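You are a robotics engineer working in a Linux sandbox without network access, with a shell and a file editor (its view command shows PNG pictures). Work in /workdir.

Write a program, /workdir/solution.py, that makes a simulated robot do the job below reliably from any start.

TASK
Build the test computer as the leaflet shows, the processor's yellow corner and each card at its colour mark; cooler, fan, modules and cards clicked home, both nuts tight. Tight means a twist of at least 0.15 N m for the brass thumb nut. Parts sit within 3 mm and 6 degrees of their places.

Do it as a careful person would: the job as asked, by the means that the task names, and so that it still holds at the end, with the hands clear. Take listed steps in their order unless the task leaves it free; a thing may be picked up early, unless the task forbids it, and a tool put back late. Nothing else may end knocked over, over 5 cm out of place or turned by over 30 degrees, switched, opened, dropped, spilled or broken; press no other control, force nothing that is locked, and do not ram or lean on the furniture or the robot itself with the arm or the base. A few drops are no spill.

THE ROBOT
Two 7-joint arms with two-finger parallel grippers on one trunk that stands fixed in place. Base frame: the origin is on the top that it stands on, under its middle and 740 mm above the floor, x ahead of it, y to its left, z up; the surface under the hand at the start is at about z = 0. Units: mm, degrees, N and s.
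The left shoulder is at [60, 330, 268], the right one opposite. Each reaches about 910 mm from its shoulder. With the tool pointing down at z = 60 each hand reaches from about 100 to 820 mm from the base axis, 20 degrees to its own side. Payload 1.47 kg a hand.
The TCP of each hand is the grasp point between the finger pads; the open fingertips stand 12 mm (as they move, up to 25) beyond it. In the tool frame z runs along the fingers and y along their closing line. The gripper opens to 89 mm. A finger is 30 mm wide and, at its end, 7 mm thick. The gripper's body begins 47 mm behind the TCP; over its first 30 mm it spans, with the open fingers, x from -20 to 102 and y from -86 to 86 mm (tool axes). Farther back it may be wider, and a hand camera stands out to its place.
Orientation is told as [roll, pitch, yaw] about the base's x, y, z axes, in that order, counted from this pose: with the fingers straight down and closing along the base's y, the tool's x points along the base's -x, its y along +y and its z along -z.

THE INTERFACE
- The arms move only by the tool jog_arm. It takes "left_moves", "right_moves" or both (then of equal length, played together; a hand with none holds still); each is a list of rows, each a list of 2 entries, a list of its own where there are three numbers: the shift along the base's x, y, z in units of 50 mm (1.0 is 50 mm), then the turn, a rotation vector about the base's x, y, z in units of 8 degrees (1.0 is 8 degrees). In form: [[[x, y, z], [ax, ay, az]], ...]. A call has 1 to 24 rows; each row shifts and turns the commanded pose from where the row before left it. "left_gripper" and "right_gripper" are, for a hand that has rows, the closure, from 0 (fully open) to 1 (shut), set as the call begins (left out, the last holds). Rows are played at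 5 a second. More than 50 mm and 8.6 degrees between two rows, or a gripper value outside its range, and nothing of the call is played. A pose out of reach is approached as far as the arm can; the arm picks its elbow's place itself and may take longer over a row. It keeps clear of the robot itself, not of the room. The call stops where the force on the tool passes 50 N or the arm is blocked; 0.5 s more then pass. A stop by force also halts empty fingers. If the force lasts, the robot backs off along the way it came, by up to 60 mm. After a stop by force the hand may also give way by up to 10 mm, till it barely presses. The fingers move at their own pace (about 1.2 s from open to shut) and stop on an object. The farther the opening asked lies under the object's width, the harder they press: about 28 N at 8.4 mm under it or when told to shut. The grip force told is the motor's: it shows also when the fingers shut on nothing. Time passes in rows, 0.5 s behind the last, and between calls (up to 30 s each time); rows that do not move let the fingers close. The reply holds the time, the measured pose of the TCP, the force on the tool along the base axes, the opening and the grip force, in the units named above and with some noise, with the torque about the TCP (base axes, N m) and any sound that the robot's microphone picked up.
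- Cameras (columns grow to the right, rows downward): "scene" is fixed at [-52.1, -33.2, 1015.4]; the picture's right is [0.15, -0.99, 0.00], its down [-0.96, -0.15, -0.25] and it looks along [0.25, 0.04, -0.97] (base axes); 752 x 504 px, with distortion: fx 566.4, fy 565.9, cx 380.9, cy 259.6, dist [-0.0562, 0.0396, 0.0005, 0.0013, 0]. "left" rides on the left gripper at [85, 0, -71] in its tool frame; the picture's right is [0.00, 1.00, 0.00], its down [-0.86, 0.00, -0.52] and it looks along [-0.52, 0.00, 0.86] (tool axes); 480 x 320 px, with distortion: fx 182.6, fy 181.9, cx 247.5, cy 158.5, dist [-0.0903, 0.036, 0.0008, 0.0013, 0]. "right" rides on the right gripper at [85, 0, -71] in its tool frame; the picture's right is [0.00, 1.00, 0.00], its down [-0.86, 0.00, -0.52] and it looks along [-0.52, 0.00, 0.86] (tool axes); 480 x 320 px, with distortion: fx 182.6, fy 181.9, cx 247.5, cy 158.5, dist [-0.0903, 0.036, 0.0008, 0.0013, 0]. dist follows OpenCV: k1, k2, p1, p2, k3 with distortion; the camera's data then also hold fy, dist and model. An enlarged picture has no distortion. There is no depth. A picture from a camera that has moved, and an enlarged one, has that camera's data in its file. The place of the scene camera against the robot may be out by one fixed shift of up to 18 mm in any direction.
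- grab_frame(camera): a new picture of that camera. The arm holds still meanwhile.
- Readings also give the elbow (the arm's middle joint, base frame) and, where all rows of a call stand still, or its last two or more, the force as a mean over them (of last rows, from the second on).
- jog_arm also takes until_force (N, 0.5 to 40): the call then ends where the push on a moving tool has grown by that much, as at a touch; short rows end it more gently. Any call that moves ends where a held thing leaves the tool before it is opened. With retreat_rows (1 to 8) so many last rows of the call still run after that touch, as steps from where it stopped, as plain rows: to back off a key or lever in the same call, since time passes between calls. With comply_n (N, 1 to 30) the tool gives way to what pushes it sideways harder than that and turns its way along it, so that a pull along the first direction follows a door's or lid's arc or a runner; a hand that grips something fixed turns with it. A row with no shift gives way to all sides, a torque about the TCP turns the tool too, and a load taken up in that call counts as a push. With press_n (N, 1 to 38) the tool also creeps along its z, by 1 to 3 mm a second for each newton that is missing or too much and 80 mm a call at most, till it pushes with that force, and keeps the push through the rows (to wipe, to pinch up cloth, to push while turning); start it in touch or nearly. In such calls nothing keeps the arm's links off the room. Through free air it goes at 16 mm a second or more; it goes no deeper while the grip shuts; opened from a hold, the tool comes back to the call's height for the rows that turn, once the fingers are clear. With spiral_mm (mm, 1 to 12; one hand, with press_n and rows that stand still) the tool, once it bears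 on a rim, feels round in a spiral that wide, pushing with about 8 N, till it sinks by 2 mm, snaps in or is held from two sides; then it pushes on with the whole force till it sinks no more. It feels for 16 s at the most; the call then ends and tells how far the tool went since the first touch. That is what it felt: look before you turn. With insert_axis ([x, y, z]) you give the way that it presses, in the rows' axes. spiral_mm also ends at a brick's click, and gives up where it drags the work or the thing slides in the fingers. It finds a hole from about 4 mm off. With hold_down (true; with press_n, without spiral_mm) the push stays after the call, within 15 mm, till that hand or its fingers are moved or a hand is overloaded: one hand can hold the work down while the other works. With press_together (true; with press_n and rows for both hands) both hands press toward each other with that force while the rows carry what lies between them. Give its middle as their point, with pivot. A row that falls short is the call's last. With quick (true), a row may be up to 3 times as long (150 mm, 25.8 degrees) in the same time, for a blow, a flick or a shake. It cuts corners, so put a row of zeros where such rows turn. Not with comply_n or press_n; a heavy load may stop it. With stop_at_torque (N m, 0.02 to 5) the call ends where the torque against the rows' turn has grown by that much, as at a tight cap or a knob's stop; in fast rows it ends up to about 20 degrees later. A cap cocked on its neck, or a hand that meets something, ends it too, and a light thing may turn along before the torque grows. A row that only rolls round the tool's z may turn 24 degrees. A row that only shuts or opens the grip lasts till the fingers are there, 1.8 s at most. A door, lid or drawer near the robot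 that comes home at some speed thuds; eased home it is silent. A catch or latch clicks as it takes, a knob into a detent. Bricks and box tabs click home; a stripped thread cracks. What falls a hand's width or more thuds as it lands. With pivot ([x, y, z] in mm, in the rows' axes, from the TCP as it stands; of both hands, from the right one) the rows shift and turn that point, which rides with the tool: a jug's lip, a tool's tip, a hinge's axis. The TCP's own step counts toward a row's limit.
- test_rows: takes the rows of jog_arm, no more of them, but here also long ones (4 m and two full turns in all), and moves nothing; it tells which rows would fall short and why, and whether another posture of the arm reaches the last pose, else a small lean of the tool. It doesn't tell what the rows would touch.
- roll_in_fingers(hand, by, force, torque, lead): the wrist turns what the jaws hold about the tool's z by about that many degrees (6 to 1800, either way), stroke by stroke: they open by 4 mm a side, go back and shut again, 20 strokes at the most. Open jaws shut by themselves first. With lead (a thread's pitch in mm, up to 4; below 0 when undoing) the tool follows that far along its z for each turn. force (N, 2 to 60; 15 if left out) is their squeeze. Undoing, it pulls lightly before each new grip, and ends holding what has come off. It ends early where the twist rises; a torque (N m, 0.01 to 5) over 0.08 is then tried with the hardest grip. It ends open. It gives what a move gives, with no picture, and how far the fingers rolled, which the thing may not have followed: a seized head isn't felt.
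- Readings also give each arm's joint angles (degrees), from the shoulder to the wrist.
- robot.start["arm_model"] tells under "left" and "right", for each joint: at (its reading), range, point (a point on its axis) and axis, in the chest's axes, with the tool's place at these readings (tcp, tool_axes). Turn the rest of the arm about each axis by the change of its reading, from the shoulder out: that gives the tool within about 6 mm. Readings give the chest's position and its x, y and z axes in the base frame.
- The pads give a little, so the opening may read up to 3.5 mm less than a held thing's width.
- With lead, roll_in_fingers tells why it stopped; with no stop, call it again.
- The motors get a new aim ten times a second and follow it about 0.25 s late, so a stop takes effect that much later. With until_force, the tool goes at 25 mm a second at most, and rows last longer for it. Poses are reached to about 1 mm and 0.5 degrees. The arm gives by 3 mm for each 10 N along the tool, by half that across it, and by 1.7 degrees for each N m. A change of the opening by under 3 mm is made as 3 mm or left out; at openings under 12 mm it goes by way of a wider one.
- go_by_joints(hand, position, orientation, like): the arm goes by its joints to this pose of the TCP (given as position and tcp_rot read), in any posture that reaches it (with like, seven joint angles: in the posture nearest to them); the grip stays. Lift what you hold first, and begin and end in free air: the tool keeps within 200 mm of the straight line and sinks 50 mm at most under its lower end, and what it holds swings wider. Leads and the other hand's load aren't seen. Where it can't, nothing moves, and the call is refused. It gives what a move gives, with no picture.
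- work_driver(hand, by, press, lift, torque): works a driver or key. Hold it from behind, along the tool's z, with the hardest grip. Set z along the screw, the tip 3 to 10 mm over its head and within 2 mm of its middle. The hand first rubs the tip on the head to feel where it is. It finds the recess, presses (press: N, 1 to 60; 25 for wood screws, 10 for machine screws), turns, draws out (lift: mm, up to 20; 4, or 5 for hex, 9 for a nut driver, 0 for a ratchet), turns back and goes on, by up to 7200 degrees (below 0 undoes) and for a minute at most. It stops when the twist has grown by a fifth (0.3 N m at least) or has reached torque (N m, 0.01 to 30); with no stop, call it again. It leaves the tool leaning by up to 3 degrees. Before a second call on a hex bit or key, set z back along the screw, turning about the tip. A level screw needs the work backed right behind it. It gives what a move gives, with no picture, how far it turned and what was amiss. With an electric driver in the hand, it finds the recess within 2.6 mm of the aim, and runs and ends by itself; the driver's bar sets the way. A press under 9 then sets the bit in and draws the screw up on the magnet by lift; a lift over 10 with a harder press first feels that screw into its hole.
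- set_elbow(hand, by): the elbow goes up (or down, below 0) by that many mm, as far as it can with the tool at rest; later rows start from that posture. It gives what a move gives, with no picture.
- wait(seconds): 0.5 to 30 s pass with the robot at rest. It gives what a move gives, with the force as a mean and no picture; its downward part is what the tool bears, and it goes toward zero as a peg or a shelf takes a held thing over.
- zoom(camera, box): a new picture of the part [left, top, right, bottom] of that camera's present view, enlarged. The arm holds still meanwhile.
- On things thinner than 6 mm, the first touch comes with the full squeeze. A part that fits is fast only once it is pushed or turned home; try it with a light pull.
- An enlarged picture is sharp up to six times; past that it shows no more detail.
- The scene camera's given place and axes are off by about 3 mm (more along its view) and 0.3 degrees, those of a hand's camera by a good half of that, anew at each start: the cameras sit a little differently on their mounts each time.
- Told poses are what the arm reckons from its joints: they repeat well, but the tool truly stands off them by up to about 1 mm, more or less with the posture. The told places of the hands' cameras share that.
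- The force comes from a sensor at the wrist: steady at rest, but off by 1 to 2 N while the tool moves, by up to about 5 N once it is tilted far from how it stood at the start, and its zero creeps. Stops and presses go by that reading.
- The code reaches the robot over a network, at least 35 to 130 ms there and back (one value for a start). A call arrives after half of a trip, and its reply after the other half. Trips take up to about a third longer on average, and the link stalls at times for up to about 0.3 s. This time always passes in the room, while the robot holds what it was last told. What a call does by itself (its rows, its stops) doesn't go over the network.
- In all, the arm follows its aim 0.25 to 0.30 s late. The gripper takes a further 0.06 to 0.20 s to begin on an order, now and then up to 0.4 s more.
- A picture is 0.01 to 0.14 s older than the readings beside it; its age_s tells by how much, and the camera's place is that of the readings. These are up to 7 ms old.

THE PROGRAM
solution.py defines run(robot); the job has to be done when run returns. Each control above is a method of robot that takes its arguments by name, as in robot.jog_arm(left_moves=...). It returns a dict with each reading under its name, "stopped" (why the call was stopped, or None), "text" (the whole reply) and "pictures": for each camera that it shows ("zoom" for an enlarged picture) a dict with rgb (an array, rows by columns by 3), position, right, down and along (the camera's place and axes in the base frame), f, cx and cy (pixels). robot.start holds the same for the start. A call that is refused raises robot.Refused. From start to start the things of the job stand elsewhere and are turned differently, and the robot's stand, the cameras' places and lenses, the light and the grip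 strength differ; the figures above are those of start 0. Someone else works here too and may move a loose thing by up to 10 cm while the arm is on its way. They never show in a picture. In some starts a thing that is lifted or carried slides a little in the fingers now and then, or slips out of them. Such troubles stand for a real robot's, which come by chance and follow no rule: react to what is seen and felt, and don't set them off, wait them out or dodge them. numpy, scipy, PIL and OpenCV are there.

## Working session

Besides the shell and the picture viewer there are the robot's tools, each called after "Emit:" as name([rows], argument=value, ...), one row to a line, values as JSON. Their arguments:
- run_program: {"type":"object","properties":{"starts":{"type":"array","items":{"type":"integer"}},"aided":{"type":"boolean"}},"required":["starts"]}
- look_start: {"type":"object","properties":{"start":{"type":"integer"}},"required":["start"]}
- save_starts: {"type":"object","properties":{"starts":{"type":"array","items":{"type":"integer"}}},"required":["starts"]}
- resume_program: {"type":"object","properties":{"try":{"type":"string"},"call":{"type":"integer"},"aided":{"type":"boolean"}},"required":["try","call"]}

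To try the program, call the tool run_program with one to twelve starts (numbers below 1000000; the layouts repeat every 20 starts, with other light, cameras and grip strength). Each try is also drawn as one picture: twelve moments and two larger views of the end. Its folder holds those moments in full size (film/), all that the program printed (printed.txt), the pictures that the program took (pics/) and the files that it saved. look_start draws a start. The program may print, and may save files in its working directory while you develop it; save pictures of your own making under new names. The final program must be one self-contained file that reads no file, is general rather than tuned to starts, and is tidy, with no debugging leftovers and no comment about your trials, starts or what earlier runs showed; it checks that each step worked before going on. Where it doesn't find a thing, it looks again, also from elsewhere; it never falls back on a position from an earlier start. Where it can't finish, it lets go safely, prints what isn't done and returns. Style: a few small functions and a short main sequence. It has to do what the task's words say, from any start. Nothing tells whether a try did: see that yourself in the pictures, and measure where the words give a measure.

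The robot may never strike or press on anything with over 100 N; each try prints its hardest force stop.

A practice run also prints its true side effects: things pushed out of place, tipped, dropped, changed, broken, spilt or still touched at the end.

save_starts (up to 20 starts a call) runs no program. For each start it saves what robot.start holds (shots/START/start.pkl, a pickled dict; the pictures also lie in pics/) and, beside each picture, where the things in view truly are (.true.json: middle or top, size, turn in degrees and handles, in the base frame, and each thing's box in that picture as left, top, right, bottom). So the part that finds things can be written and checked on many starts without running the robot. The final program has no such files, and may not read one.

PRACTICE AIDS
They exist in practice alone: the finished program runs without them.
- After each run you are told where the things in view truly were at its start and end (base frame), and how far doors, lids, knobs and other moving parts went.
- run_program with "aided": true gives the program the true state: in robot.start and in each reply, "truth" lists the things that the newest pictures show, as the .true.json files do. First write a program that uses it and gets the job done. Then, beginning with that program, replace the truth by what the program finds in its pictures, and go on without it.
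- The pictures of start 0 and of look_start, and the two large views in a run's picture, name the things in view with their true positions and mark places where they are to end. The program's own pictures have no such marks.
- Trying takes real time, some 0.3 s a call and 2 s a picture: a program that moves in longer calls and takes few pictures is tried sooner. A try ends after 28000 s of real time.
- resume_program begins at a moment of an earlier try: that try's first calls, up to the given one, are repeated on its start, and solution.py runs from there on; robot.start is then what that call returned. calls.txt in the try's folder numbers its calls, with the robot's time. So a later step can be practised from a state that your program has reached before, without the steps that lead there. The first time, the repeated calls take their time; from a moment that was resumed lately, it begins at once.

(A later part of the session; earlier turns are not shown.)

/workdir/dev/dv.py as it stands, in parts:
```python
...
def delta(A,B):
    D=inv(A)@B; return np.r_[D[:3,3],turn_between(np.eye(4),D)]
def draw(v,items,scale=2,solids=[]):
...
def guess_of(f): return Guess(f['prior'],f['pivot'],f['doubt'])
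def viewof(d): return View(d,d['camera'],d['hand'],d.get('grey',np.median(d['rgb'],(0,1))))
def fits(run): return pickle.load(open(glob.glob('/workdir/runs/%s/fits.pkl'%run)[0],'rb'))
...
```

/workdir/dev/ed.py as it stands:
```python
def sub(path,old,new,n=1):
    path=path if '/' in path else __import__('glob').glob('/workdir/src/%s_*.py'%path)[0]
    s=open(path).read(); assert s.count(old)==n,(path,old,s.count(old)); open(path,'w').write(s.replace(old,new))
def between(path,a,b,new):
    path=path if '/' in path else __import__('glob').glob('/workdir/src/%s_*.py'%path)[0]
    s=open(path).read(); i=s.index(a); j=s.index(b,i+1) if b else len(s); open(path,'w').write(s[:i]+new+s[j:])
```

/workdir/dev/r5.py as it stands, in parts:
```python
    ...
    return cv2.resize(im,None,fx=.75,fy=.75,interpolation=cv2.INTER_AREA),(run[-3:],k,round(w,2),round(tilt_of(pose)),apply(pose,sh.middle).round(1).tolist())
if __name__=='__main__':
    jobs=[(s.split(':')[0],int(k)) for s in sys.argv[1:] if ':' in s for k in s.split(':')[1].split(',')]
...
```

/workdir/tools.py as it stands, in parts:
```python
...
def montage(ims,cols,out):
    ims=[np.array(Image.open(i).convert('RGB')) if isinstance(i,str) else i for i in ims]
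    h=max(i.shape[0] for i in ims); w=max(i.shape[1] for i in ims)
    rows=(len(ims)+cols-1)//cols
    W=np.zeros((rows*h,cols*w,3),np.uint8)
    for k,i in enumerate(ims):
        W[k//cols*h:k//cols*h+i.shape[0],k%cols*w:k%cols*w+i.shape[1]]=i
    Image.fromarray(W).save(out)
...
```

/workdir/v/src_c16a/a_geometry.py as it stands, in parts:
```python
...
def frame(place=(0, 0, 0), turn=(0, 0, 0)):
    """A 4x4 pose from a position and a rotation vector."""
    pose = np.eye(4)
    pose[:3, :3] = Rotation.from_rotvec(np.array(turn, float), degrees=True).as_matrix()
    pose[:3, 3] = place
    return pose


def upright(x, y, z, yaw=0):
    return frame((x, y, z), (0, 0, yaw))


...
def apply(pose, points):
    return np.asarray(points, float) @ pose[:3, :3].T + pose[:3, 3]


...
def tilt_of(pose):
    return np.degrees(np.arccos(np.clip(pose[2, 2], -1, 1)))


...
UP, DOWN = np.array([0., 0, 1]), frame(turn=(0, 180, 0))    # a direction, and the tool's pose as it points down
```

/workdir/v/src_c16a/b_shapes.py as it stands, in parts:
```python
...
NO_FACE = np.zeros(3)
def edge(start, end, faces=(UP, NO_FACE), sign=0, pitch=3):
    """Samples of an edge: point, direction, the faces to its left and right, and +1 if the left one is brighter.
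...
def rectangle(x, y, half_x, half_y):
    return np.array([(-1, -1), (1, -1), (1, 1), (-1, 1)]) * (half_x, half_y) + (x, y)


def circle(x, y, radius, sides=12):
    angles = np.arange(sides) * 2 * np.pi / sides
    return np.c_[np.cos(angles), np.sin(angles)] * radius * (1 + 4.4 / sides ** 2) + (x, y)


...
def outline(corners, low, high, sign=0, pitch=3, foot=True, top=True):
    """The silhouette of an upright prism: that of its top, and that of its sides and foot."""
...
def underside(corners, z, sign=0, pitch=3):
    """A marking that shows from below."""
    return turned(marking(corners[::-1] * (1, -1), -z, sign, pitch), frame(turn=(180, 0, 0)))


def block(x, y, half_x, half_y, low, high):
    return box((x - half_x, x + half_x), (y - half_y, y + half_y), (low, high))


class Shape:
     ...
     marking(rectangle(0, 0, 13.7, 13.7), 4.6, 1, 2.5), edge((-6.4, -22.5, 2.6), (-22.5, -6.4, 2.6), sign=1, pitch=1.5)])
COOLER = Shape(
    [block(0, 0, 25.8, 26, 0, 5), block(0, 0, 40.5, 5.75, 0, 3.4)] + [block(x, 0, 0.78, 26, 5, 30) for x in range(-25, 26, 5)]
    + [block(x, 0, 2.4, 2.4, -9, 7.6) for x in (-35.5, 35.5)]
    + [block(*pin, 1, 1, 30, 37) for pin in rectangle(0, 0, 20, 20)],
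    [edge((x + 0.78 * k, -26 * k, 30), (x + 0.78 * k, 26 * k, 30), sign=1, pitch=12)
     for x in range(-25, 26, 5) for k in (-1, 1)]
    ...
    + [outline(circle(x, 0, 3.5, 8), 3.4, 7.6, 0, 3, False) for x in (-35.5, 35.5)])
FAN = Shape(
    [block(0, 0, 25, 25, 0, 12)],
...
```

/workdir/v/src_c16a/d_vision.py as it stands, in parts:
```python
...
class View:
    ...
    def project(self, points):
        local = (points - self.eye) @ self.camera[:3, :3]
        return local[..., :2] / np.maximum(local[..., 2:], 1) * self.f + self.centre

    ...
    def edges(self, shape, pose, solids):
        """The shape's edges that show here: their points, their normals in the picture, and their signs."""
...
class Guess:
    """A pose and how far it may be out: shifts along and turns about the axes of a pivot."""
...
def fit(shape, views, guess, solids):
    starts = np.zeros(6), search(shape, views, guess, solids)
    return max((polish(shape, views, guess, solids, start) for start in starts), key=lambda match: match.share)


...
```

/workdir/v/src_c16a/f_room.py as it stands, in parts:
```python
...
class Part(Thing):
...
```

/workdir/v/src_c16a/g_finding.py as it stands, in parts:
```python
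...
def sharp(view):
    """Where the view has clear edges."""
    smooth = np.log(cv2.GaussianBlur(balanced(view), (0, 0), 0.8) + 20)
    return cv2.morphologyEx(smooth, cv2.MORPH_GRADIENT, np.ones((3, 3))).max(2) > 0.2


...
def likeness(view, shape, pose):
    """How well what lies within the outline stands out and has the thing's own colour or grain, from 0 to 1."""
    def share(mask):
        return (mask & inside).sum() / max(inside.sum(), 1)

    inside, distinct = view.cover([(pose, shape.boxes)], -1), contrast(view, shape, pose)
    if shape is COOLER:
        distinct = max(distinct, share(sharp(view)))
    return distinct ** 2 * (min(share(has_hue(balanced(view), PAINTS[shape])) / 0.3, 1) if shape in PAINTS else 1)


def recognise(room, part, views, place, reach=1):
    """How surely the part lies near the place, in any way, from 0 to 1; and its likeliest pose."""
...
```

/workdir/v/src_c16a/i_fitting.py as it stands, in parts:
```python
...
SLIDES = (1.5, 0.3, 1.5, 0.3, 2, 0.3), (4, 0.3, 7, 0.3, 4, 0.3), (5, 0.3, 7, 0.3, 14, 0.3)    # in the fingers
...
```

```bash
cd /workdir; export PYTHONPATH=$PYTHONPATH:dev; cat > dev/cb.py <<'E'
# cooler benchmark: python3 dev/cb.py [far|near|all] [true]
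from dv import *
import multiprocessing as mp
FAR='048_start62:38 048_start63:66 048_start64:38 049_start120:41 050_start140:42,81 050_start144:39 051_start160:44,93,116,158,180 051_start169:81,122 058_start220:48'
NEAR='048_start62:75 048_start63:67 048_start64:58 049_start120:62 050_start140:54,82 050_start144:52 051_start160:75,96,117,138,140,162,183,187,210 051_start169:82,123,144,199 058_start220:62 058_start222:62'
def load():
    try: return pickle.load(open('dev/cb.pkl','rb'))
    except FileNotFoundError: pass
    B=[]
    for s in (FAR+' '+NEAR).split():
        run=s.split(':')[0]; F=fits(run)
        for k in map(int,s.split(':')[1].split(',')):
            f=F[k]; f['t']=[t for t in f['truth'] if 'cooler' in t['name'] and 'fan' not in t['name']][0]; f['tag']='%s:%d'%(run[-3:],k); B.append(f)
    pickle.dump(B,open('dev/cb.pkl','wb')); return B
class RM:
    def __init__(s,f): s.f=f; s.parts=[]
    def solids(s,*a): return s.f['solids']
def job(f):
    cv2.setNumThreads(1)
    part=Part('cooler',(0,0,0)); views=[viewof(d) for d in f['views']]; room=RM(f); t=f['t']; t0=time.time()
    c=np.array(t['centre']); mid=np.array([0,0,14.])
    if 'true' in sys.argv:
        out=[]
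        for s in ((1,-1) if 0<t['tilt']<180 else (1,)):
          for ax in (((1,0,0),(0,1,0)) if 0<t['tilt']<180 else ((1,0,0),)):
            pose=upright(*c,t['yaw'])@frame(turn=np.array(ax)*s*t['tilt'])@frame(-mid)
            pivot=frame(c-views[0].eye)@views[0].camera
            m=fit(COOLER,views,Guess(pose,pivot,(2,2,3,3,3,3)),f['solids']); out.append(m)
        m=max(out,key=lambda m:m.share); pose=m.pose; w=m.share
        extra='least %.2f like %.2f n %d'%(m.least,np.mean([likeness(v,COOLER,pose) for v in views]),len(views[0].edges(COOLER,pose,f['solids'])[0]))
    else:
        w,pose=recognise(room,part,views,f['place']); extra=''
    v=views[0]; e=np.linalg.norm(v.project(apply(pose,mid))-v.project(c))/v.f*np.linalg.norm(c-v.eye); dt=tilt_of(pose)-t['tilt']
    bad=e>5 or abs(dt)>9
    z=2; u=(v.project(c)*z).round().astype(int)
    im=cv2.copyMakeBorder(draw(v,[(COOLER,pose)],z,f['solids']),200,200,200,200,0)[u[1]:u[1]+400,u[0]:u[0]+400].copy()
    cv2.putText(im,'%s %.2f t%.0f/%d'%(f['tag'],w,tilt_of(pose),t['tilt']),(3,20),0,.6,(255,255,0),2)
    return im,bad,'%s x%d %.2f t%.0f/%d e%.1f %s %s %.0fs'%(f['tag'],len(views),w,tilt_of(pose),t['tilt'],e,'BAD' if bad else '',extra,time.time()-t0)
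if __name__=='__main__':
    B=[f for f in load() if 'all' in sys.argv or ('far' in sys.argv and len(f['views'])==1) or ('near' in sys.argv and len(f['views'])==2) or f['tag'] in sys.argv]
    with mp.Pool(2) as p: R=p.map(job,B,1)
    for r in R: print(r[2])
    print('bad',sum(r[1] for r in R),'of',len(R))
    ims=[r[0] for r in R if r[1] or 'show' in sys.argv]
    if ims: montage(ims[:20],5 if len(ims)>12 else 4,'v/a.png')
E
time python3 dev/cb.py near true show
```

```text
t62:75 x2 0.84 t0/0 e0.8  least 0.56 like 0.44 n 193 1s
t63:67 x2 0.81 t0/0 e1.5  least 0.50 like 0.62 n 181 1s
t64:58 x2 0.78 t15/15 e1.0  least 0.55 like 0.66 n 187 2s
120:62 x2 0.81 t0/0 e0.9  least 0.60 like 0.48 n 212 1s
140:54 x2 0.81 t0/0 e2.6  least 0.49 like 0.57 n 187 1s
140:82 x2 0.82 t0/0 e1.8  least 0.62 like 0.52 n 196 1s
144:52 x2 0.83 t16/15 e0.6  least 0.64 like 0.52 n 196 2s
160:75 x2 0.85 t0/0 e0.9  least 0.60 like 0.61 n 210 1s
160:96 x2 0.83 t20/20 e0.9  least 0.51 like 0.66 n 193 2s
160:117 x2 0.84 t20/20 e0.2  least 0.53 like 0.71 n 189 2s
160:138 x2 0.84 t20/20 e0.9  least 0.52 like 0.70 n 185 2s
160:140 x2 0.82 t20/20 e0.4  least 0.53 like 0.69 n 182 2s
160:162 x2 0.82 t20/20 e0.4  least 0.53 like 0.68 n 183 2s
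160:183 x2 0.77 t20/20 e1.2  least 0.57 like 0.53 n 205 2s
160:187 x2 0.74 t20/20 e1.0  least 0.52 like 0.75 n 180 2s
160:210 x2 0.77 t20/20 e0.8  least 0.55 like 0.79 n 183 2s
169:82 x2 0.60 t179/180 e0.7  least 0.43 like 0.61 n 134 0s
169:123 x2 0.60 t179/180 e0.3  least 0.44 like 0.30 n 133 0s
169:144 x2 0.70 t179/180 e0.6  least 0.62 like 0.26 n 132 1s
169:199 x2 0.59 t179/180 e1.9  least 0.47 like 0.21 n 131 1s
220:62 x2 0.84 t0/0 e1.7  least 0.58 like 0.76 n 196 1s
222:62 x2 0.83 t0/0 e1.1  least 0.58 like 0.48 n 203 1s
bad 0 of 22
real	0m18.637s
user	0m30.823s
sys	0m0.940s
```

View /workdir/v/a.png

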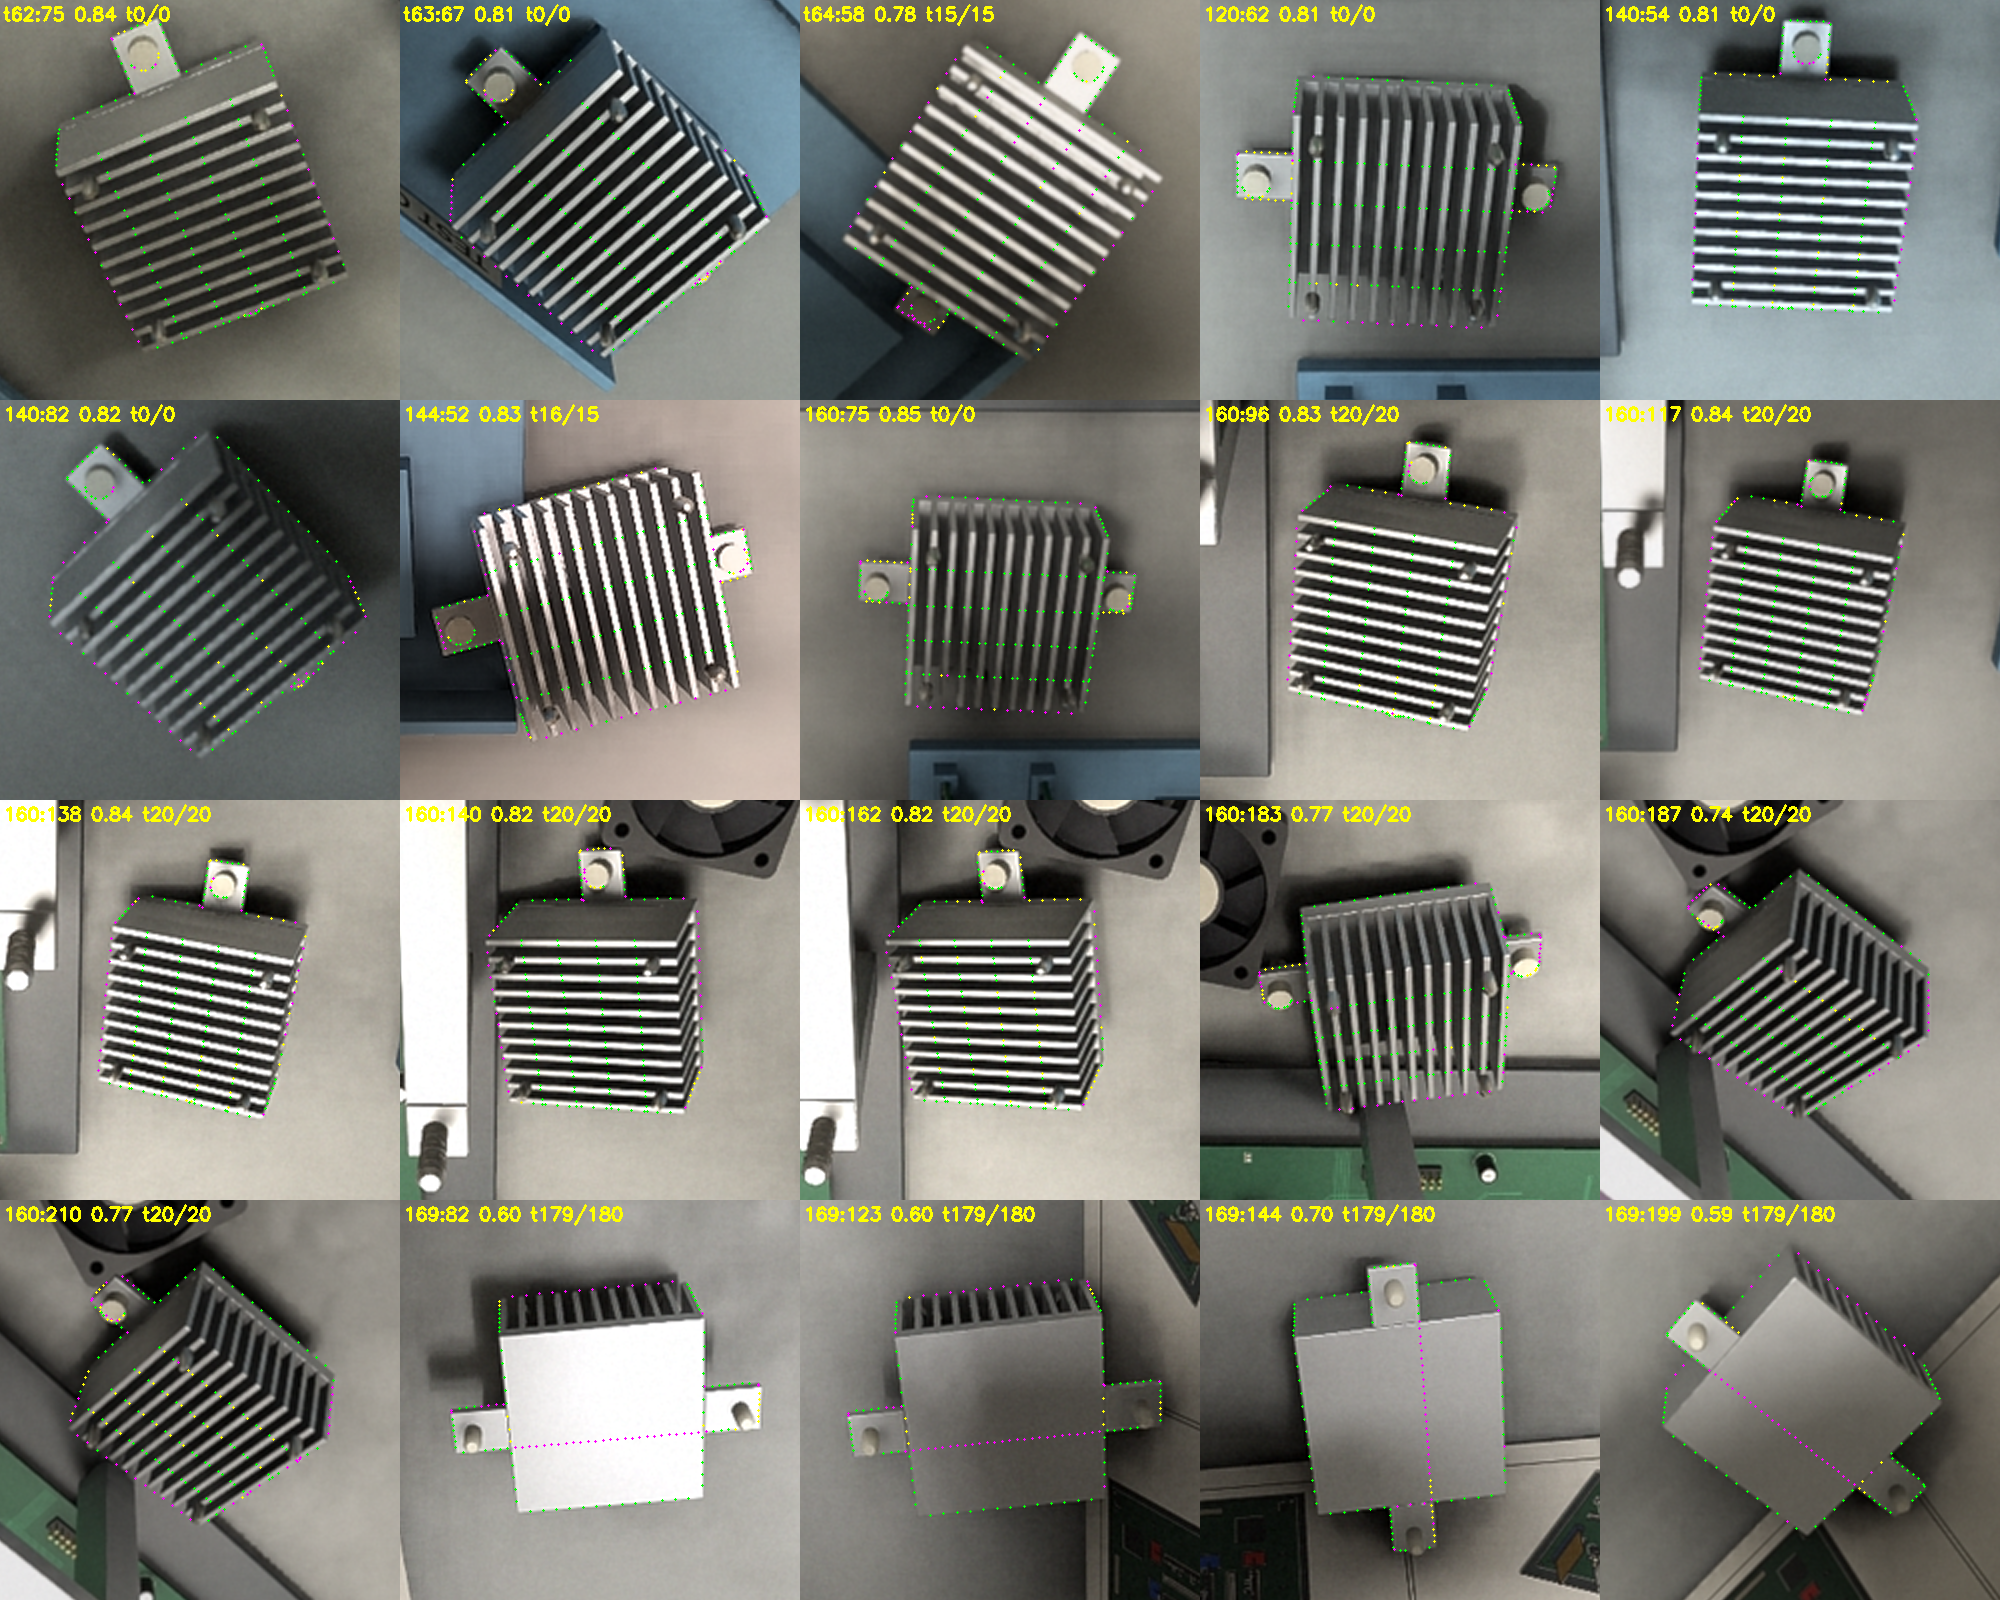

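```bash
cd /workdir; export PYTHONPATH=$PYTHONPATH:dev; cat > /tmp/e.py <<'E'
from ed import *
between('b',"COOLER = Shape(","FAN = Shape(",'''

def heat_sink():
    """Eleven fins on a plate, with a push pin in a tab at either end and four pins for the fan."""
    plate, fins, pins = rectangle(0, 0, 25.8, 26), range(-25, 26, 5), (-35.5, 35.5)
    tabs = outline(rectangle(0, 0, 40.5, 5.75), 0, 3.4, 0, 2)
    edges = [outline(plate, 0, 30, 0, 4, top=False), underside(plate, 0, 0, 5), tabs[np.abs(tabs[:, 0]) > 26]]
    for side, pin in zip((-1, 1), pins):
        rim = np.array([(0.78, -26, 5), (0.78, -26, 30), (0.78, 26, 30), (0.78, 26, 5)]) * (side, side, 1)
        edges += [edge(start + (x, 0, 0), end + (x, 0, 0), (face, NO_FACE), 1, 12)
                  for x in fins for start, end, face in zip(rim, rim[1:], ((0, -side, 0), UP, (0, side, 0)))]
        edges += [edge(*rim[1:3] + (25 * side, 0, 0), (UP, (side, 0, 0)), 0, 4),
                  outline(circle(pin, 0, 3.5, 8), 3.4, 7.6, 0, 3, False)]
    return Shape([block(0, 0, 25.8, 26, 0, 5), block(0, 0, 40.5, 5.75, 0, 3.4)]
                 + [block(x, 0, 0.78, 26, 5, 30) for x in fins] + [block(x, 0, 2.4, 2.4, -9, 7.6) for x in pins]
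                 + [block(*pin, 1, 1, 30, 37) for pin in rectangle(0, 0, 20, 20)], edges)


COOLER = heat_sink()
''')
E
python3 /tmp/e.py; sed -n '/^PROCESSOR/,/^def board/p' src/b_shapes.py; python3 dev/cb.py near true show
```

```text
PROCESSOR = Shape(
    [block(0, 0, 22.5, 22.5, 0, 2.6), block(0, 0, 13.7, 13.7, 2.6, 4.6)],
    [outline(np.array([(-22.5, -15.6), (-15.6, -22.5), (22.5, -22.5), (22.5, 22.5), (-22.5, 22.5)]), 0, 2.6, 0, 3, False),
     underside(rectangle(0, 0, 22.5, 22.5), 0),
     marking(rectangle(0, 0, 13.7, 13.7), 4.6, 1, 2.5), edge((-6.4, -22.5, 2.6), (-22.5, -6.4, 2.6), sign=1, pitch=1.5)])


def heat_sink():
    """Eleven fins on a plate, with a push pin in a tab at either end and four pins for the fan."""
    plate, fins, pins = rectangle(0, 0, 25.8, 26), range(-25, 26, 5), (-35.5, 35.5)
    tabs = outline(rectangle(0, 0, 40.5, 5.75), 0, 3.4, 0, 2)
    edges = [outline(plate, 0, 30, 0, 4, top=False), underside(plate, 0, 0, 5), tabs[np.abs(tabs[:, 0]) > 26]]
    for side, pin in zip((-1, 1), pins):
        rim = np.array([(0.78, -26, 5), (0.78, -26, 30), (0.78, 26, 30), (0.78, 26, 5)]) * (side, side, 1)
        edges += [edge(start + (x, 0, 0), end + (x, 0, 0), (face, NO_FACE), 1, 12)
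                  for x in fins for start, end, face in zip(rim, rim[1:], ((0, -side, 0), UP, (0, side, 0)))]
        edges += [edge(*rim[1:3] + (25 * side, 0, 0), (UP, (side, 0, 0)), 0, 4),
                  outline(circle(pin, 0, 3.5, 8), 3.4, 7.6, 0, 3, False)]
    return Shape([block(0, 0, 25.8, 26, 0, 5), block(0, 0, 40.5, 5.75, 0, 3.4)]
                 + [block(x, 0, 0.78, 26, 5, 30) for x in fins] + [block(x, 0, 2.4, 2.4, -9, 7.6) for x in pins]
                 + [block(*pin, 1, 1, 30, 37) for pin in rectangle(0, 0, 20, 20)], edges)


COOLER = heat_sink()
FAN = Shape(
    [block(0, 0, 25, 25, 0, 12)],
    [outline(np.array([(-22, -25), (22, -25), (25, -22), (25, 22), (22, 25), (-22, 25), (-25, 22), (-25, -22)]),
             0.9, 12, -1), marking(circle(0, 0, 9.55, 20), 12, 1)])


def board(half, height, tongue, notch, foot, boxes, chips=(), bracket=()):
t62:75 x2 0.91 t1/0 e0.8  least 0.74 like 0.44 n 167 1s
t63:67 x2 0.84 t0/0 e1.5  least 0.62 like 0.62 n 172 1s
t64:58 x2 0.84 t16/15 e1.0  least 0.69 like 0.66 n 162 2s
120:62 x2 0.84 t0/0 e0.9  least 0.75 like 0.48 n 243 1s
140:54 x2 0.89 t0/0 e2.7  least 0.68 like 0.57 n 161 1s
140:82 x2 0.87 t0/0 e1.8  least 0.78 like 0.53 n 183 1s
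144:52 x2 0.88 t16/15 e0.6  least 0.80 like 0.52 n 183 2s
160:75 x2 0.86 t0/0 e0.9  least 0.75 like 0.61 n 241 1s
160:96 x2 0.87 t20/20 e0.9  least 0.63 like 0.67 n 180 2s
160:117 x2 0.89 t20/20 e0.2  least 0.71 like 0.71 n 176 2s
160:138 x2 0.89 t20/20 e0.9  least 0.70 like 0.70 n 172 2s
160:140 x2 0.88 t20/20 e0.4  least 0.68 like 0.68 n 168 2s
160:162 x2 0.88 t20/20 e0.4  least 0.73 like 0.68 n 214 2s
160:183 x2 0.85 t20/20 e1.2  least 0.74 like 0.53 n 236 2s
160:187 x2 0.83 t20/20 e1.0  least 0.76 like 0.75 n 211 2s
160:210 x2 0.85 t20/20 e0.8  least 0.73 like 0.79 n 214 2s
169:82 x2 0.88 t179/180 e0.7  least 0.87 like 0.62 n 179 1s
169:123 x2 0.88 t179/180 e0.3  least 0.84 like 0.30 n 178 1s
169:144 x2 0.87 t180/180 e0.7  least 0.77 like 0.26 n 144 1s
169:199 x2 0.88 t179/180 e2.0  least 0.85 like 0.21 n 132 1s
220:62 x2 0.89 t0/0 e1.7  least 0.75 like 0.76 n 183 1s
222:62 x2 0.87 t0/0 e1.2  least 0.75 like 0.48 n 234 1s
bad 0 of 22
```

View /workdir/v/a.png

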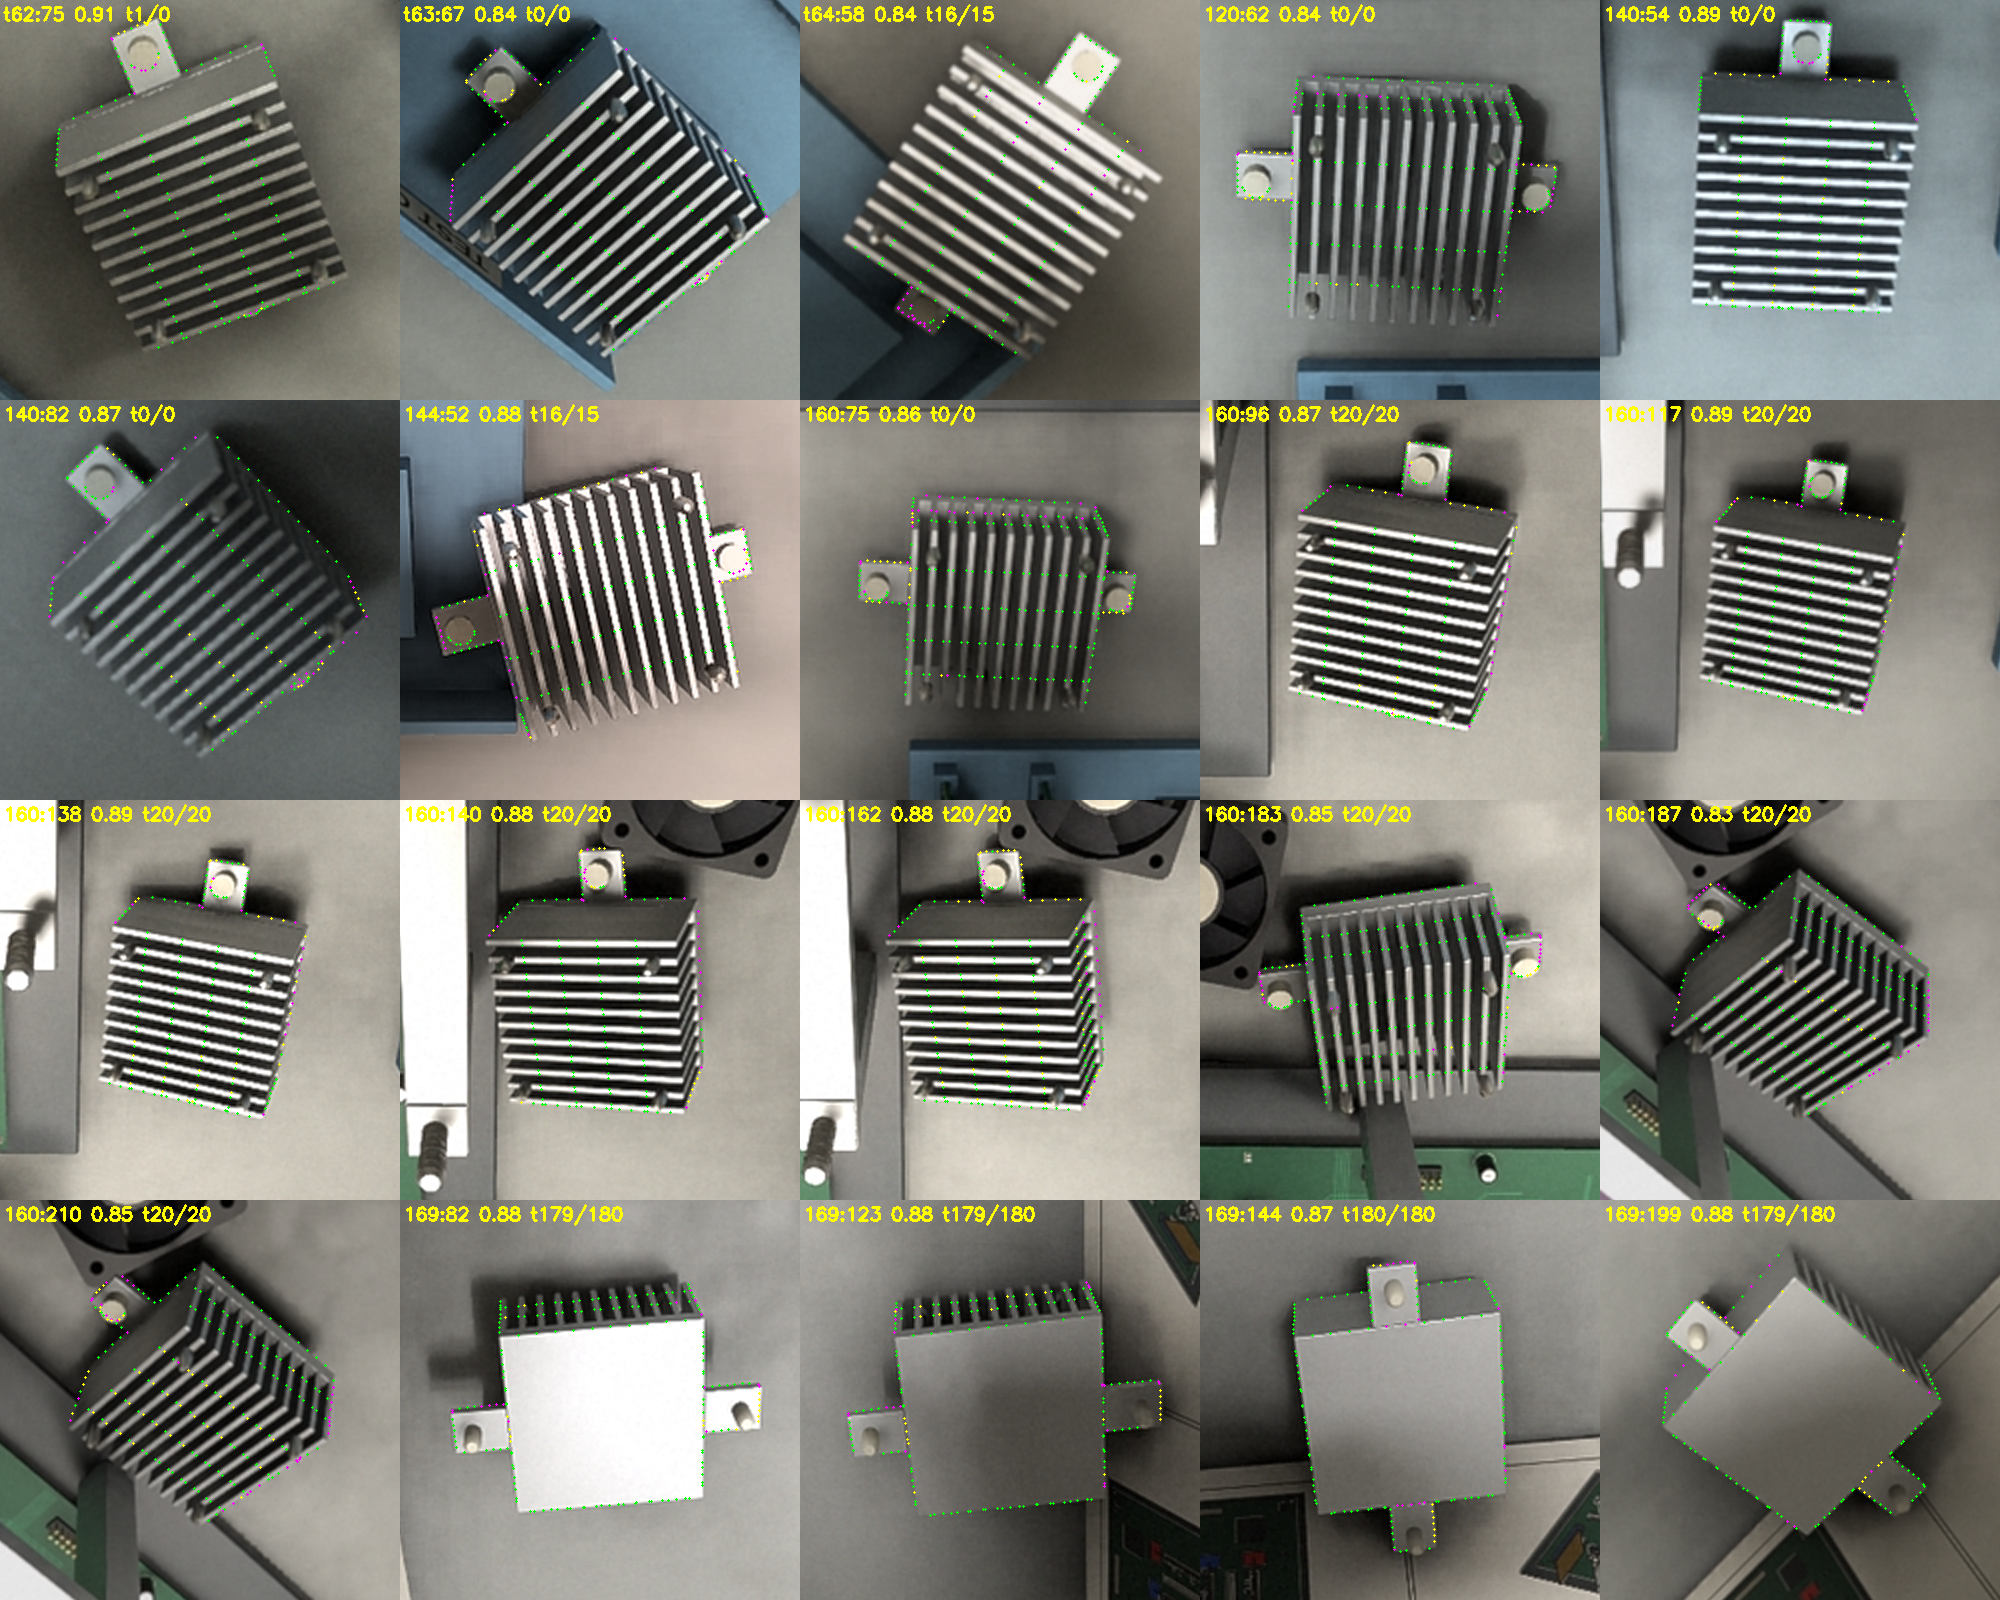

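```bash
cd /workdir; export PYTHONPATH=$PYTHONPATH:dev; time python3 dev/cb.py all
```

```text
t62:38 x1 0.52 t0/0 e1.9   11s
t63:66 x1 0.56 t0/0 e3.0   11s
t64:38 x1 0.44 t15/15 e8.4 BAD  13s
120:41 x1 0.45 t0/0 e1.8   12s
140:42 x1 0.46 t0/0 e3.1   12s
140:81 x1 0.55 t0/0 e3.1   12s
144:39 x1 0.48 t15/15 e2.3   12s
160:44 x1 0.51 t0/0 e1.2   13s
160:93 x1 0.48 t20/20 e0.7   13s
160:116 x1 0.33 t21/20 e2.0   13s
160:158 x1 0.53 t19/20 e0.8   12s
160:180 x1 0.53 t20/20 e1.2   12s
169:81 x1 0.58 t178/180 e0.9   12s
169:122 x1 0.50 t179/180 e1.8   13s
220:48 x1 0.51 t2/0 e3.7   12s
t62:75 x2 0.36 t1/0 e0.8   15s
t63:67 x2 0.46 t1/0 e1.6   15s
t64:58 x2 0.58 t14/15 e0.9   15s
120:62 x2 0.38 t0/0 e0.9   14s
140:54 x2 0.50 t0/0 e2.7   15s
140:82 x2 0.43 t0/0 e1.8   15s
144:52 x2 0.44 t13/15 e0.2   15s
160:75 x2 0.49 t0/0 e0.9   14s
160:96 x2 0.52 t21/20 e0.8   13s
160:117 x2 0.54 t21/20 e0.1   14s
160:138 x2 0.49 t21/20 e0.8   13s
160:140 x2 0.51 t21/20 e0.4   13s
160:162 x2 0.52 t20/20 e0.4   13s
160:183 x2 0.42 t20/20 e1.2   14s
160:187 x2 0.52 t21/20 e1.1   14s
160:210 x2 0.62 t19/20 e0.8   14s
169:82 x2 0.46 t179/180 e0.8   14s
169:123 x2 0.22 t179/180 e0.3   14s
169:144 x2 0.17 t179/180 e0.7   13s
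169:199 x2 0.15 t179/180 e2.0   11s
220:62 x2 0.62 t1/0 e1.7   12s
222:62 x2 0.39 t0/0 e1.2   14s
bad 1 of 37
real	4m11.530s
user	7m30.479s
sys	0m32.709s
```

```bash
cd /workdir; export PYTHONPATH=$PYTHONPATH:dev; cat > /tmp/e.py <<'E'
from ed import *
sub('g',"distinct = max(distinct, share(sharp(view)))","distinct = max(distinct, share(sharp(view)), 0.5)",1)
E
python3 /tmp/e.py; cat > /tmp/q.py <<'E'
from dv import *
import multiprocessing as mp
def job(d):
    out=[]
    try: F=fits(d[5:])
    except Exception: return out
    for k,f in enumerate(F):
        if f['name']=='COOLER' and 'place' not in f and f['share']>0.4 and tuple(f['doubt'])!=(3,3,.3,.15,.15,3) or f['name']=='COOLER' and 'place' not in f and k<45:
            m=fit(COOLER,[viewof(v) for v in f['views']],guess_of(f),f['solids'])
            out.append('%s %d x%d %s old %.2f new %.2f %s'%(d[5:],k,len(f['views']),f['doubt'][:3],f['share'],m.share,delta(f['pose'],m.pose)))
    return out
with mp.Pool(2) as p:
    for o in p.map(job,sorted(glob.glob('runs/058*'))): print('\n'.join(o))
E
python3 /tmp/q.py | cut -c1-200
```

```text
058_start209 34 x1 [3.  3.  0.3] old 0.87 new 0.93 [ 0.  0.  0. -0. -0. -0.]
058_start209 56 x2 [1.  1.  0.3] old 0.75 new 0.85 [ 0.    0.01  0.   -0.    0.    0.  ]
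058_start209 58 x1 [1.5 0.3 1.5] old 0.75 new 0.87 [0.02 0.01 0.02 0.   0.   0.  ]
058_start209 60 x1 [1.5 0.3 1.5] old 0.75 new 0.87 [-0.02  0.01 -0.01  0.    0.01 -0.  ]
058_start212 34 x1 [3.  3.  0.3] old 0.86 new 0.91 [-0.    0.02 -0.   -0.    0.   -0.01]
058_start212 63 x2 [1.  1.  0.3] old 0.77 new 0.86 [ 0.   -0.03 -0.    0.    0.    0.01]
058_start212 65 x1 [1.5 0.3 1.5] old 0.76 new 0.88 [-0.01 -0.02  0.01 -0.   -0.01 -0.  ]
058_start212 67 x1 [1.5 0.3 1.5] old 0.80 new 0.91 [-0.04 -0.01  0.03 -0.    0.   -0.01]
058_start213 34 x1 [3.  3.  0.3] old 0.80 new 0.85 [-0.  0.  0. -0.  0. -0.]
058_start213 56 x2 [1.  1.  0.3] old 0.70 new 0.77 [-0.    0.02  0.   -0.   -0.    0.02]
058_start213 58 x1 [1.5 0.3 1.5] old 0.78 new 0.90 [-0.05 -0.    0.04  0.    0.01 -0.01]
058_start213 60 x1 [1.5 0.3 1.5] old 0.76 new 0.87 [-0.03 -0.    0.03  0.    0.   -0.  ]
058_start214 34 x1 [3.  3.  0.3] old 0.80 new 0.86 [-0.01  0.07  0.    0.    0.   -0.07]
058_start214 56 x2 [1.  1.  0.3] old 0.76 new 0.87 [ 0.   -0.    0.   -0.   -0.    0.01]
058_start214 58 x1 [1.5 0.3 1.5] old 0.78 new 0.88 [ 0.03  0.01  0.03 -0.   -0.   -0.01]
058_start214 60 x1 [1.5 0.3 1.5] old 0.73 new 0.82 [ 0.05 -0.    0.06 -0.    0.02 -0.  ]
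058_start214 61 x1 [4.  0.3 7. ] old 0.72 new 0.82 [ 0.05 -0.01  0.06 -0.    0.01 -0.  ]
058_start214 62 x1 [5.  0.3 7. ] old 0.72 new 0.82 [ 0.06 -0.    0.08 -0.    0.02 -0.  ]
058_start215 34 x1 [3.  3.  0.3] old 0.80 new 0.86 [-0.   -0.01  0.    0.    0.   -0.  ]
058_start215 57 x2 [1.  1.  0.3] old 0.79 new 0.88 [ 0.01  0.04  0.02 -0.   -0.   -0.01]
058_start215 59 x1 [1.5 0.3 1.5] old 0.76 new 0.87 [ 0.    0.01  0.01 -0.    0.   -0.  ]
058_start215 61 x1 [1.5 0.3 1.5] old 0.72 new 0.84 [ 0.    0.01  0.01 -0.    0.   -0.  ]
058_start215 62 x1 [4.  0.3 7. ] old 0.72 new 0.84 [ 0.    0.01  0.   -0.    0.   -0.  ]
058_start215 63 x1 [5.  0.3 7. ] old 0.72 new 0.84 [ 0.    0.01  0.01 -0.    0.   -0.  ]
058_start216 34 x1 [3.  3.  0.3] old 0.80 new 0.86 [-0. -0.  0.  0.  0. -0.]
058_start216 56 x2 [1.  1.  0.3] old 0.83 new 0.92 [-0.01 -0.02  0.02  0.   -0.   -0.02]
058_start216 58 x1 [1.5 0.3 1.5] old 0.77 new 0.88 [-0.06 -0.01  0.05  0.    0.02 -0.  ]
058_start216 60 x1 [1.5 0.3 1.5] old 0.76 new 0.88 [-0.02 -0.    0.03 -0.   -0.   -0.  ]
058_start217 34 x1 [3.  3.  0.3] old 0.79 new 0.84 [-0.  0.  0. -0.  0.  0.]
058_start217 56 x2 [1.  1.  0.3] old 0.81 new 0.91 [-0.02 -0.04  0.02  0.   -0.   -0.03]
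058_start217 58 x1 [1.5 0.3 1.5] old 0.69 new 0.80 [-0.03 -0.    0.02  0.    0.01  0.  ]
058_start217 59 x1 [4.  0.3 7. ] old 0.69 new 0.81 [-0.01  0.    0.01  0.   -0.01  0.  ]
058_start217 60 x1 [5.  0.3 7. ] old 0.69 new 0.81 [-0.01  0.    0.01  0.   -0.01  0.  ]
058_start217 62 x1 [1.5 0.3 1.5] old 0.75 new 0.86 [-0.03  0.    0.02 -0.    0.   -0.01]
058_start217 63 x1 [4.  0.3 7. ] old 0.75 new 0.86 [-0.03  0.    0.03 -0.    0.   -0.01]
058_start217 64 x1 [5.  0.3 7. ] old 0.75 new 0.86 [-0.03  0.    0.03 -0.    0.   -0.01]
058_start218 34 x1 [3.  3.  0.3] old 0.81 new 0.87 [-0.   -0.    0.    0.   -0.    0.01]
058_start218 56 x2 [1.  1.  0.3] old 0.77 new 0.88 [ 0.    0.    0.    0.   -0.   -0.01]
058_start218 58 x1 [1.5 0.3 1.5] old 0.69 new 0.79 [ 0.04  0.01  0.04  0.   -0.   -0.01]
058_start218 59 x1 [4.  0.3 7. ] old 0.70 new 0.79 [ 0.07  0.01  0.06  0.   -0.02 -0.01]
058_start218 60 x1 [5.  0.3 7. ] old 0.70 new 0.79 [ 0.07  0.01  0.06  0.   -0.01 -0.01]
058_start218 62 x1 [1.5 0.3 1.5] old 0.68 new 0.78 [ 0.04 -0.    0.04  0.   -0.   -0.  ]
058_start218 63 x1 [4.  0.3 7. ] old 0.68 new 0.78 [ 0.05 -0.    0.05  0.    0.   -0.  ]
058_start218 64 x1 [5.  0.3 7. ] old 0.68 new 0.78 [ 0.05 -0.    0.05  0.    0.01 -0.  ]
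058_start219 34 x1 [3.  3.  0.3] old 0.82 new 0.93 [-0.    0.    0.    0.    0.   -0.01]
058_start219 56 x2 [1.  1.  0.3] old 0.81 new 0.91 [-0.01 -0.01  0.02  0.   -0.   -0.  ]
058_start219 58 x1 [1.5 0.3 1.5] old 0.75 new 0.85 [-0.02 -0.    0.02  0.    0.    0.  ]
058_start219 59 x1 [4.  0.3 7. ] old 0.75 new 0.85 [-0.03 -0.    0.02  0.    0.01  0.  ]
058_start219 60 x1 [5.  0.3 7. ] old 0.75 new 0.85 [-0.03 -0.    0.02  0.    0.01  0.  ]
058_start219 62 x1 [1.5 0.3 1.5] old 0.78 new 0.91 [-0.02  0.01  0.02  0.   -0.   -0.  ]
058_start220 34 x1 [3.  3.  0.3] old 0.15 new 0.16 [-0.   -0.01  0.    0.    0.   -0.01]
058_start220 35 x1 [3.  3.  0.3] old 0.12 new 0.13 [ 2.35  2.47  0.02  0.    0.   -1.03]
058_start220 64 x2 [1. 1. 2.] old 0.74 new 0.85 [-0.01 -0.02  0.02  0.01  0.01 -0.02]
058_start220 66 x1 [1.5 0.3 1.5] old 0.76 new 0.88 [ 0.06 -0.01 -0.03  0.01 -0.04 -0.  ]
058_start220 68 x1 [1.5 0.3 1.5] old 0.77 new 0.88 [-0.04  0.    0.03  0.    0.   -0.  ]
058_start221 34 x1 [3.  3.  0.3] old 0.85 new 0.90 [-0.01 -0.02  0.   -0.    0.    0.02]
058_start221 64 x2 [1.  1.  0.3] old 0.77 new 0.87 [ 0.    0.01  0.    0.   -0.   -0.01]
058_start221 66 x1 [1.5 0.3 1.5] old 0.70 new 0.82 [ 0.03 -0.01  0.04  0.01  0.01 -0.  ]
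058_start221 67 x1 [4.  0.3 7. ] old 0.71 new 0.82 [ 0.03 -0.    0.05  0.01  0.01 -0.  ]
058_start221 68 x1 [5.  0.3 7. ] old 0.71 new 0.82 [ 0.03 -0.    0.04  0.01  0.01 -0.  ]
058_start221 70 x1 [1.5 0.3 1.5] old 0.75 new 0.86 [ 0.05 -0.    0.05  0.   -0.01  0.01]
058_start222 34 x1 [3.  3.  0.3] old 0.12 new 0.12 [-0.    0.02 -0.   -0.   -0.   -0.08]
058_start222 35 x1 [3.  3.  0.3] old 0.12 new 0.10 [-0.82  1.84 -0.01  0.   -0.    0.12]
058_start222 65 x2 [1. 1. 2.] old 0.83 new 0.94 [ 0.02  0.01  0.08 -0.04 -0.   -0.  ]
058_start222 67 x1 [1.5 0.3 1.5] old 0.78 new 0.89 [ 0.   -0.01  0.03  0.    0.02  0.  ]
058_start222 69 x1 [1.5 0.3 1.5] old 0.78 new 0.87 [ 0.02 -0.    0.05  0.   -0.   -0.  ]
```

```bash
cd /workdir; export PYTHONPATH=$PYTHONPATH:dev; cat > /tmp/q.py <<'E'
from dv import *
import multiprocessing as mp
def job(d):
    out=[]; F=fits(d[5:])
    for k,f in enumerate(F):
        if f['name']=='COOLER' and 'place' not in f and tuple(f['doubt'][:2])==(1.5,.3):
            s=''
            for dx in (-5,5,-10):
                prior=f['pose']@frame((dx,0,0)); r=[]
                for doubt in SLIDES:
                    m=fit(COOLER,[viewof(v) for v in f['views']],Guess(prior,f['pivot'],doubt),f['solids'])
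                    r.append('%.2f/%.1f'%(m.share,np.linalg.norm(delta(f['pose'],m.pose)[:3])))
                s+=' | '+' '.join(r)
            out.append(d[-3:]+s)
    return out
with mp.Pool(2) as p:
    for o in p.map(job,sorted(glob.glob('runs/058*'))[:8]): print('\n'.join(o))
E
python3 /tmp/q.py | cut -c1-200
```

```text
209 | 0.76/2.3 0.85/0.0 0.86/0.0 | 0.68/2.7 0.86/0.1 0.87/0.1 | 0.53/8.4 0.87/0.2 0.86/0.1
209 | 0.68/2.1 0.85/0.5 0.86/0.4 | 0.65/5.1 0.86/0.2 0.86/0.2 | 0.53/7.9 0.84/0.6 0.84/0.5
212 | 0.69/3.6 0.87/0.1 0.86/0.1 | 0.70/2.3 0.86/0.3 0.86/0.3 | 0.62/10.6 0.89/0.0 0.87/0.1
212 | 0.70/3.1 0.92/0.2 0.92/0.1 | 0.74/2.4 0.90/0.1 0.89/0.1 | 0.65/8.6 0.92/0.4 0.92/0.2
213 | 0.69/3.3 0.89/0.4 0.90/0.4 | 0.71/2.2 0.89/0.2 0.90/0.2 | 0.67/8.9 0.91/0.6 0.91/0.5
213 | 0.66/3.5 0.89/0.2 0.88/0.1 | 0.73/2.0 0.86/0.0 0.86/0.0 | 0.64/10.0 0.68/9.7 0.89/0.2
214 | 0.73/2.7 0.89/0.1 0.89/0.1 | 0.68/4.9 0.88/0.1 0.88/0.0 | 0.58/8.3 0.89/0.2 0.89/0.1
214 | 0.67/3.0 0.84/0.1 0.85/0.0 | 0.67/3.6 0.82/0.2 0.82/0.2 | 0.67/8.1 0.84/0.2 0.84/0.1
215 | 0.73/2.5 0.87/0.2 0.87/0.1 | 0.67/3.6 0.86/0.1 0.87/0.0 | 0.58/8.2 0.87/0.3 0.87/0.2
215 | 0.69/1.8 0.84/0.1 0.84/0.1 | 0.67/3.3 0.86/0.2 0.85/0.2 | 0.56/10.0 0.84/0.3 0.84/0.2
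216 | 0.70/3.3 0.88/0.2 0.88/0.2 | 0.70/2.1 0.88/0.0 0.87/0.1 | 0.65/8.6 0.89/0.4 0.88/0.3
216 | 0.67/2.8 0.90/0.2 0.89/0.1 | 0.75/2.0 0.87/0.0 0.87/0.0 | 0.64/9.7 0.90/0.4 0.89/0.2
217 | 0.64/5.5 0.81/0.2 0.82/0.2 | 0.68/1.8 0.81/0.0 0.81/0.0 | 0.67/9.0 0.82/0.3 0.82/0.2
217 | 0.66/3.1 0.88/0.2 0.88/0.1 | 0.67/2.0 0.86/0.0 0.86/0.0 | 0.59/9.8 0.89/0.3 0.88/0.2
218 | 0.65/2.5 0.79/0.2 0.80/0.1 | 0.60/5.2 0.78/0.1 0.79/0.1 | 0.50/9.9 0.79/0.3 0.79/0.2
218 | 0.60/2.5 0.77/0.1 0.78/0.0 | 0.63/3.4 0.80/0.3 0.79/0.2 | 0.47/8.3 0.77/0.2 0.77/0.1
```

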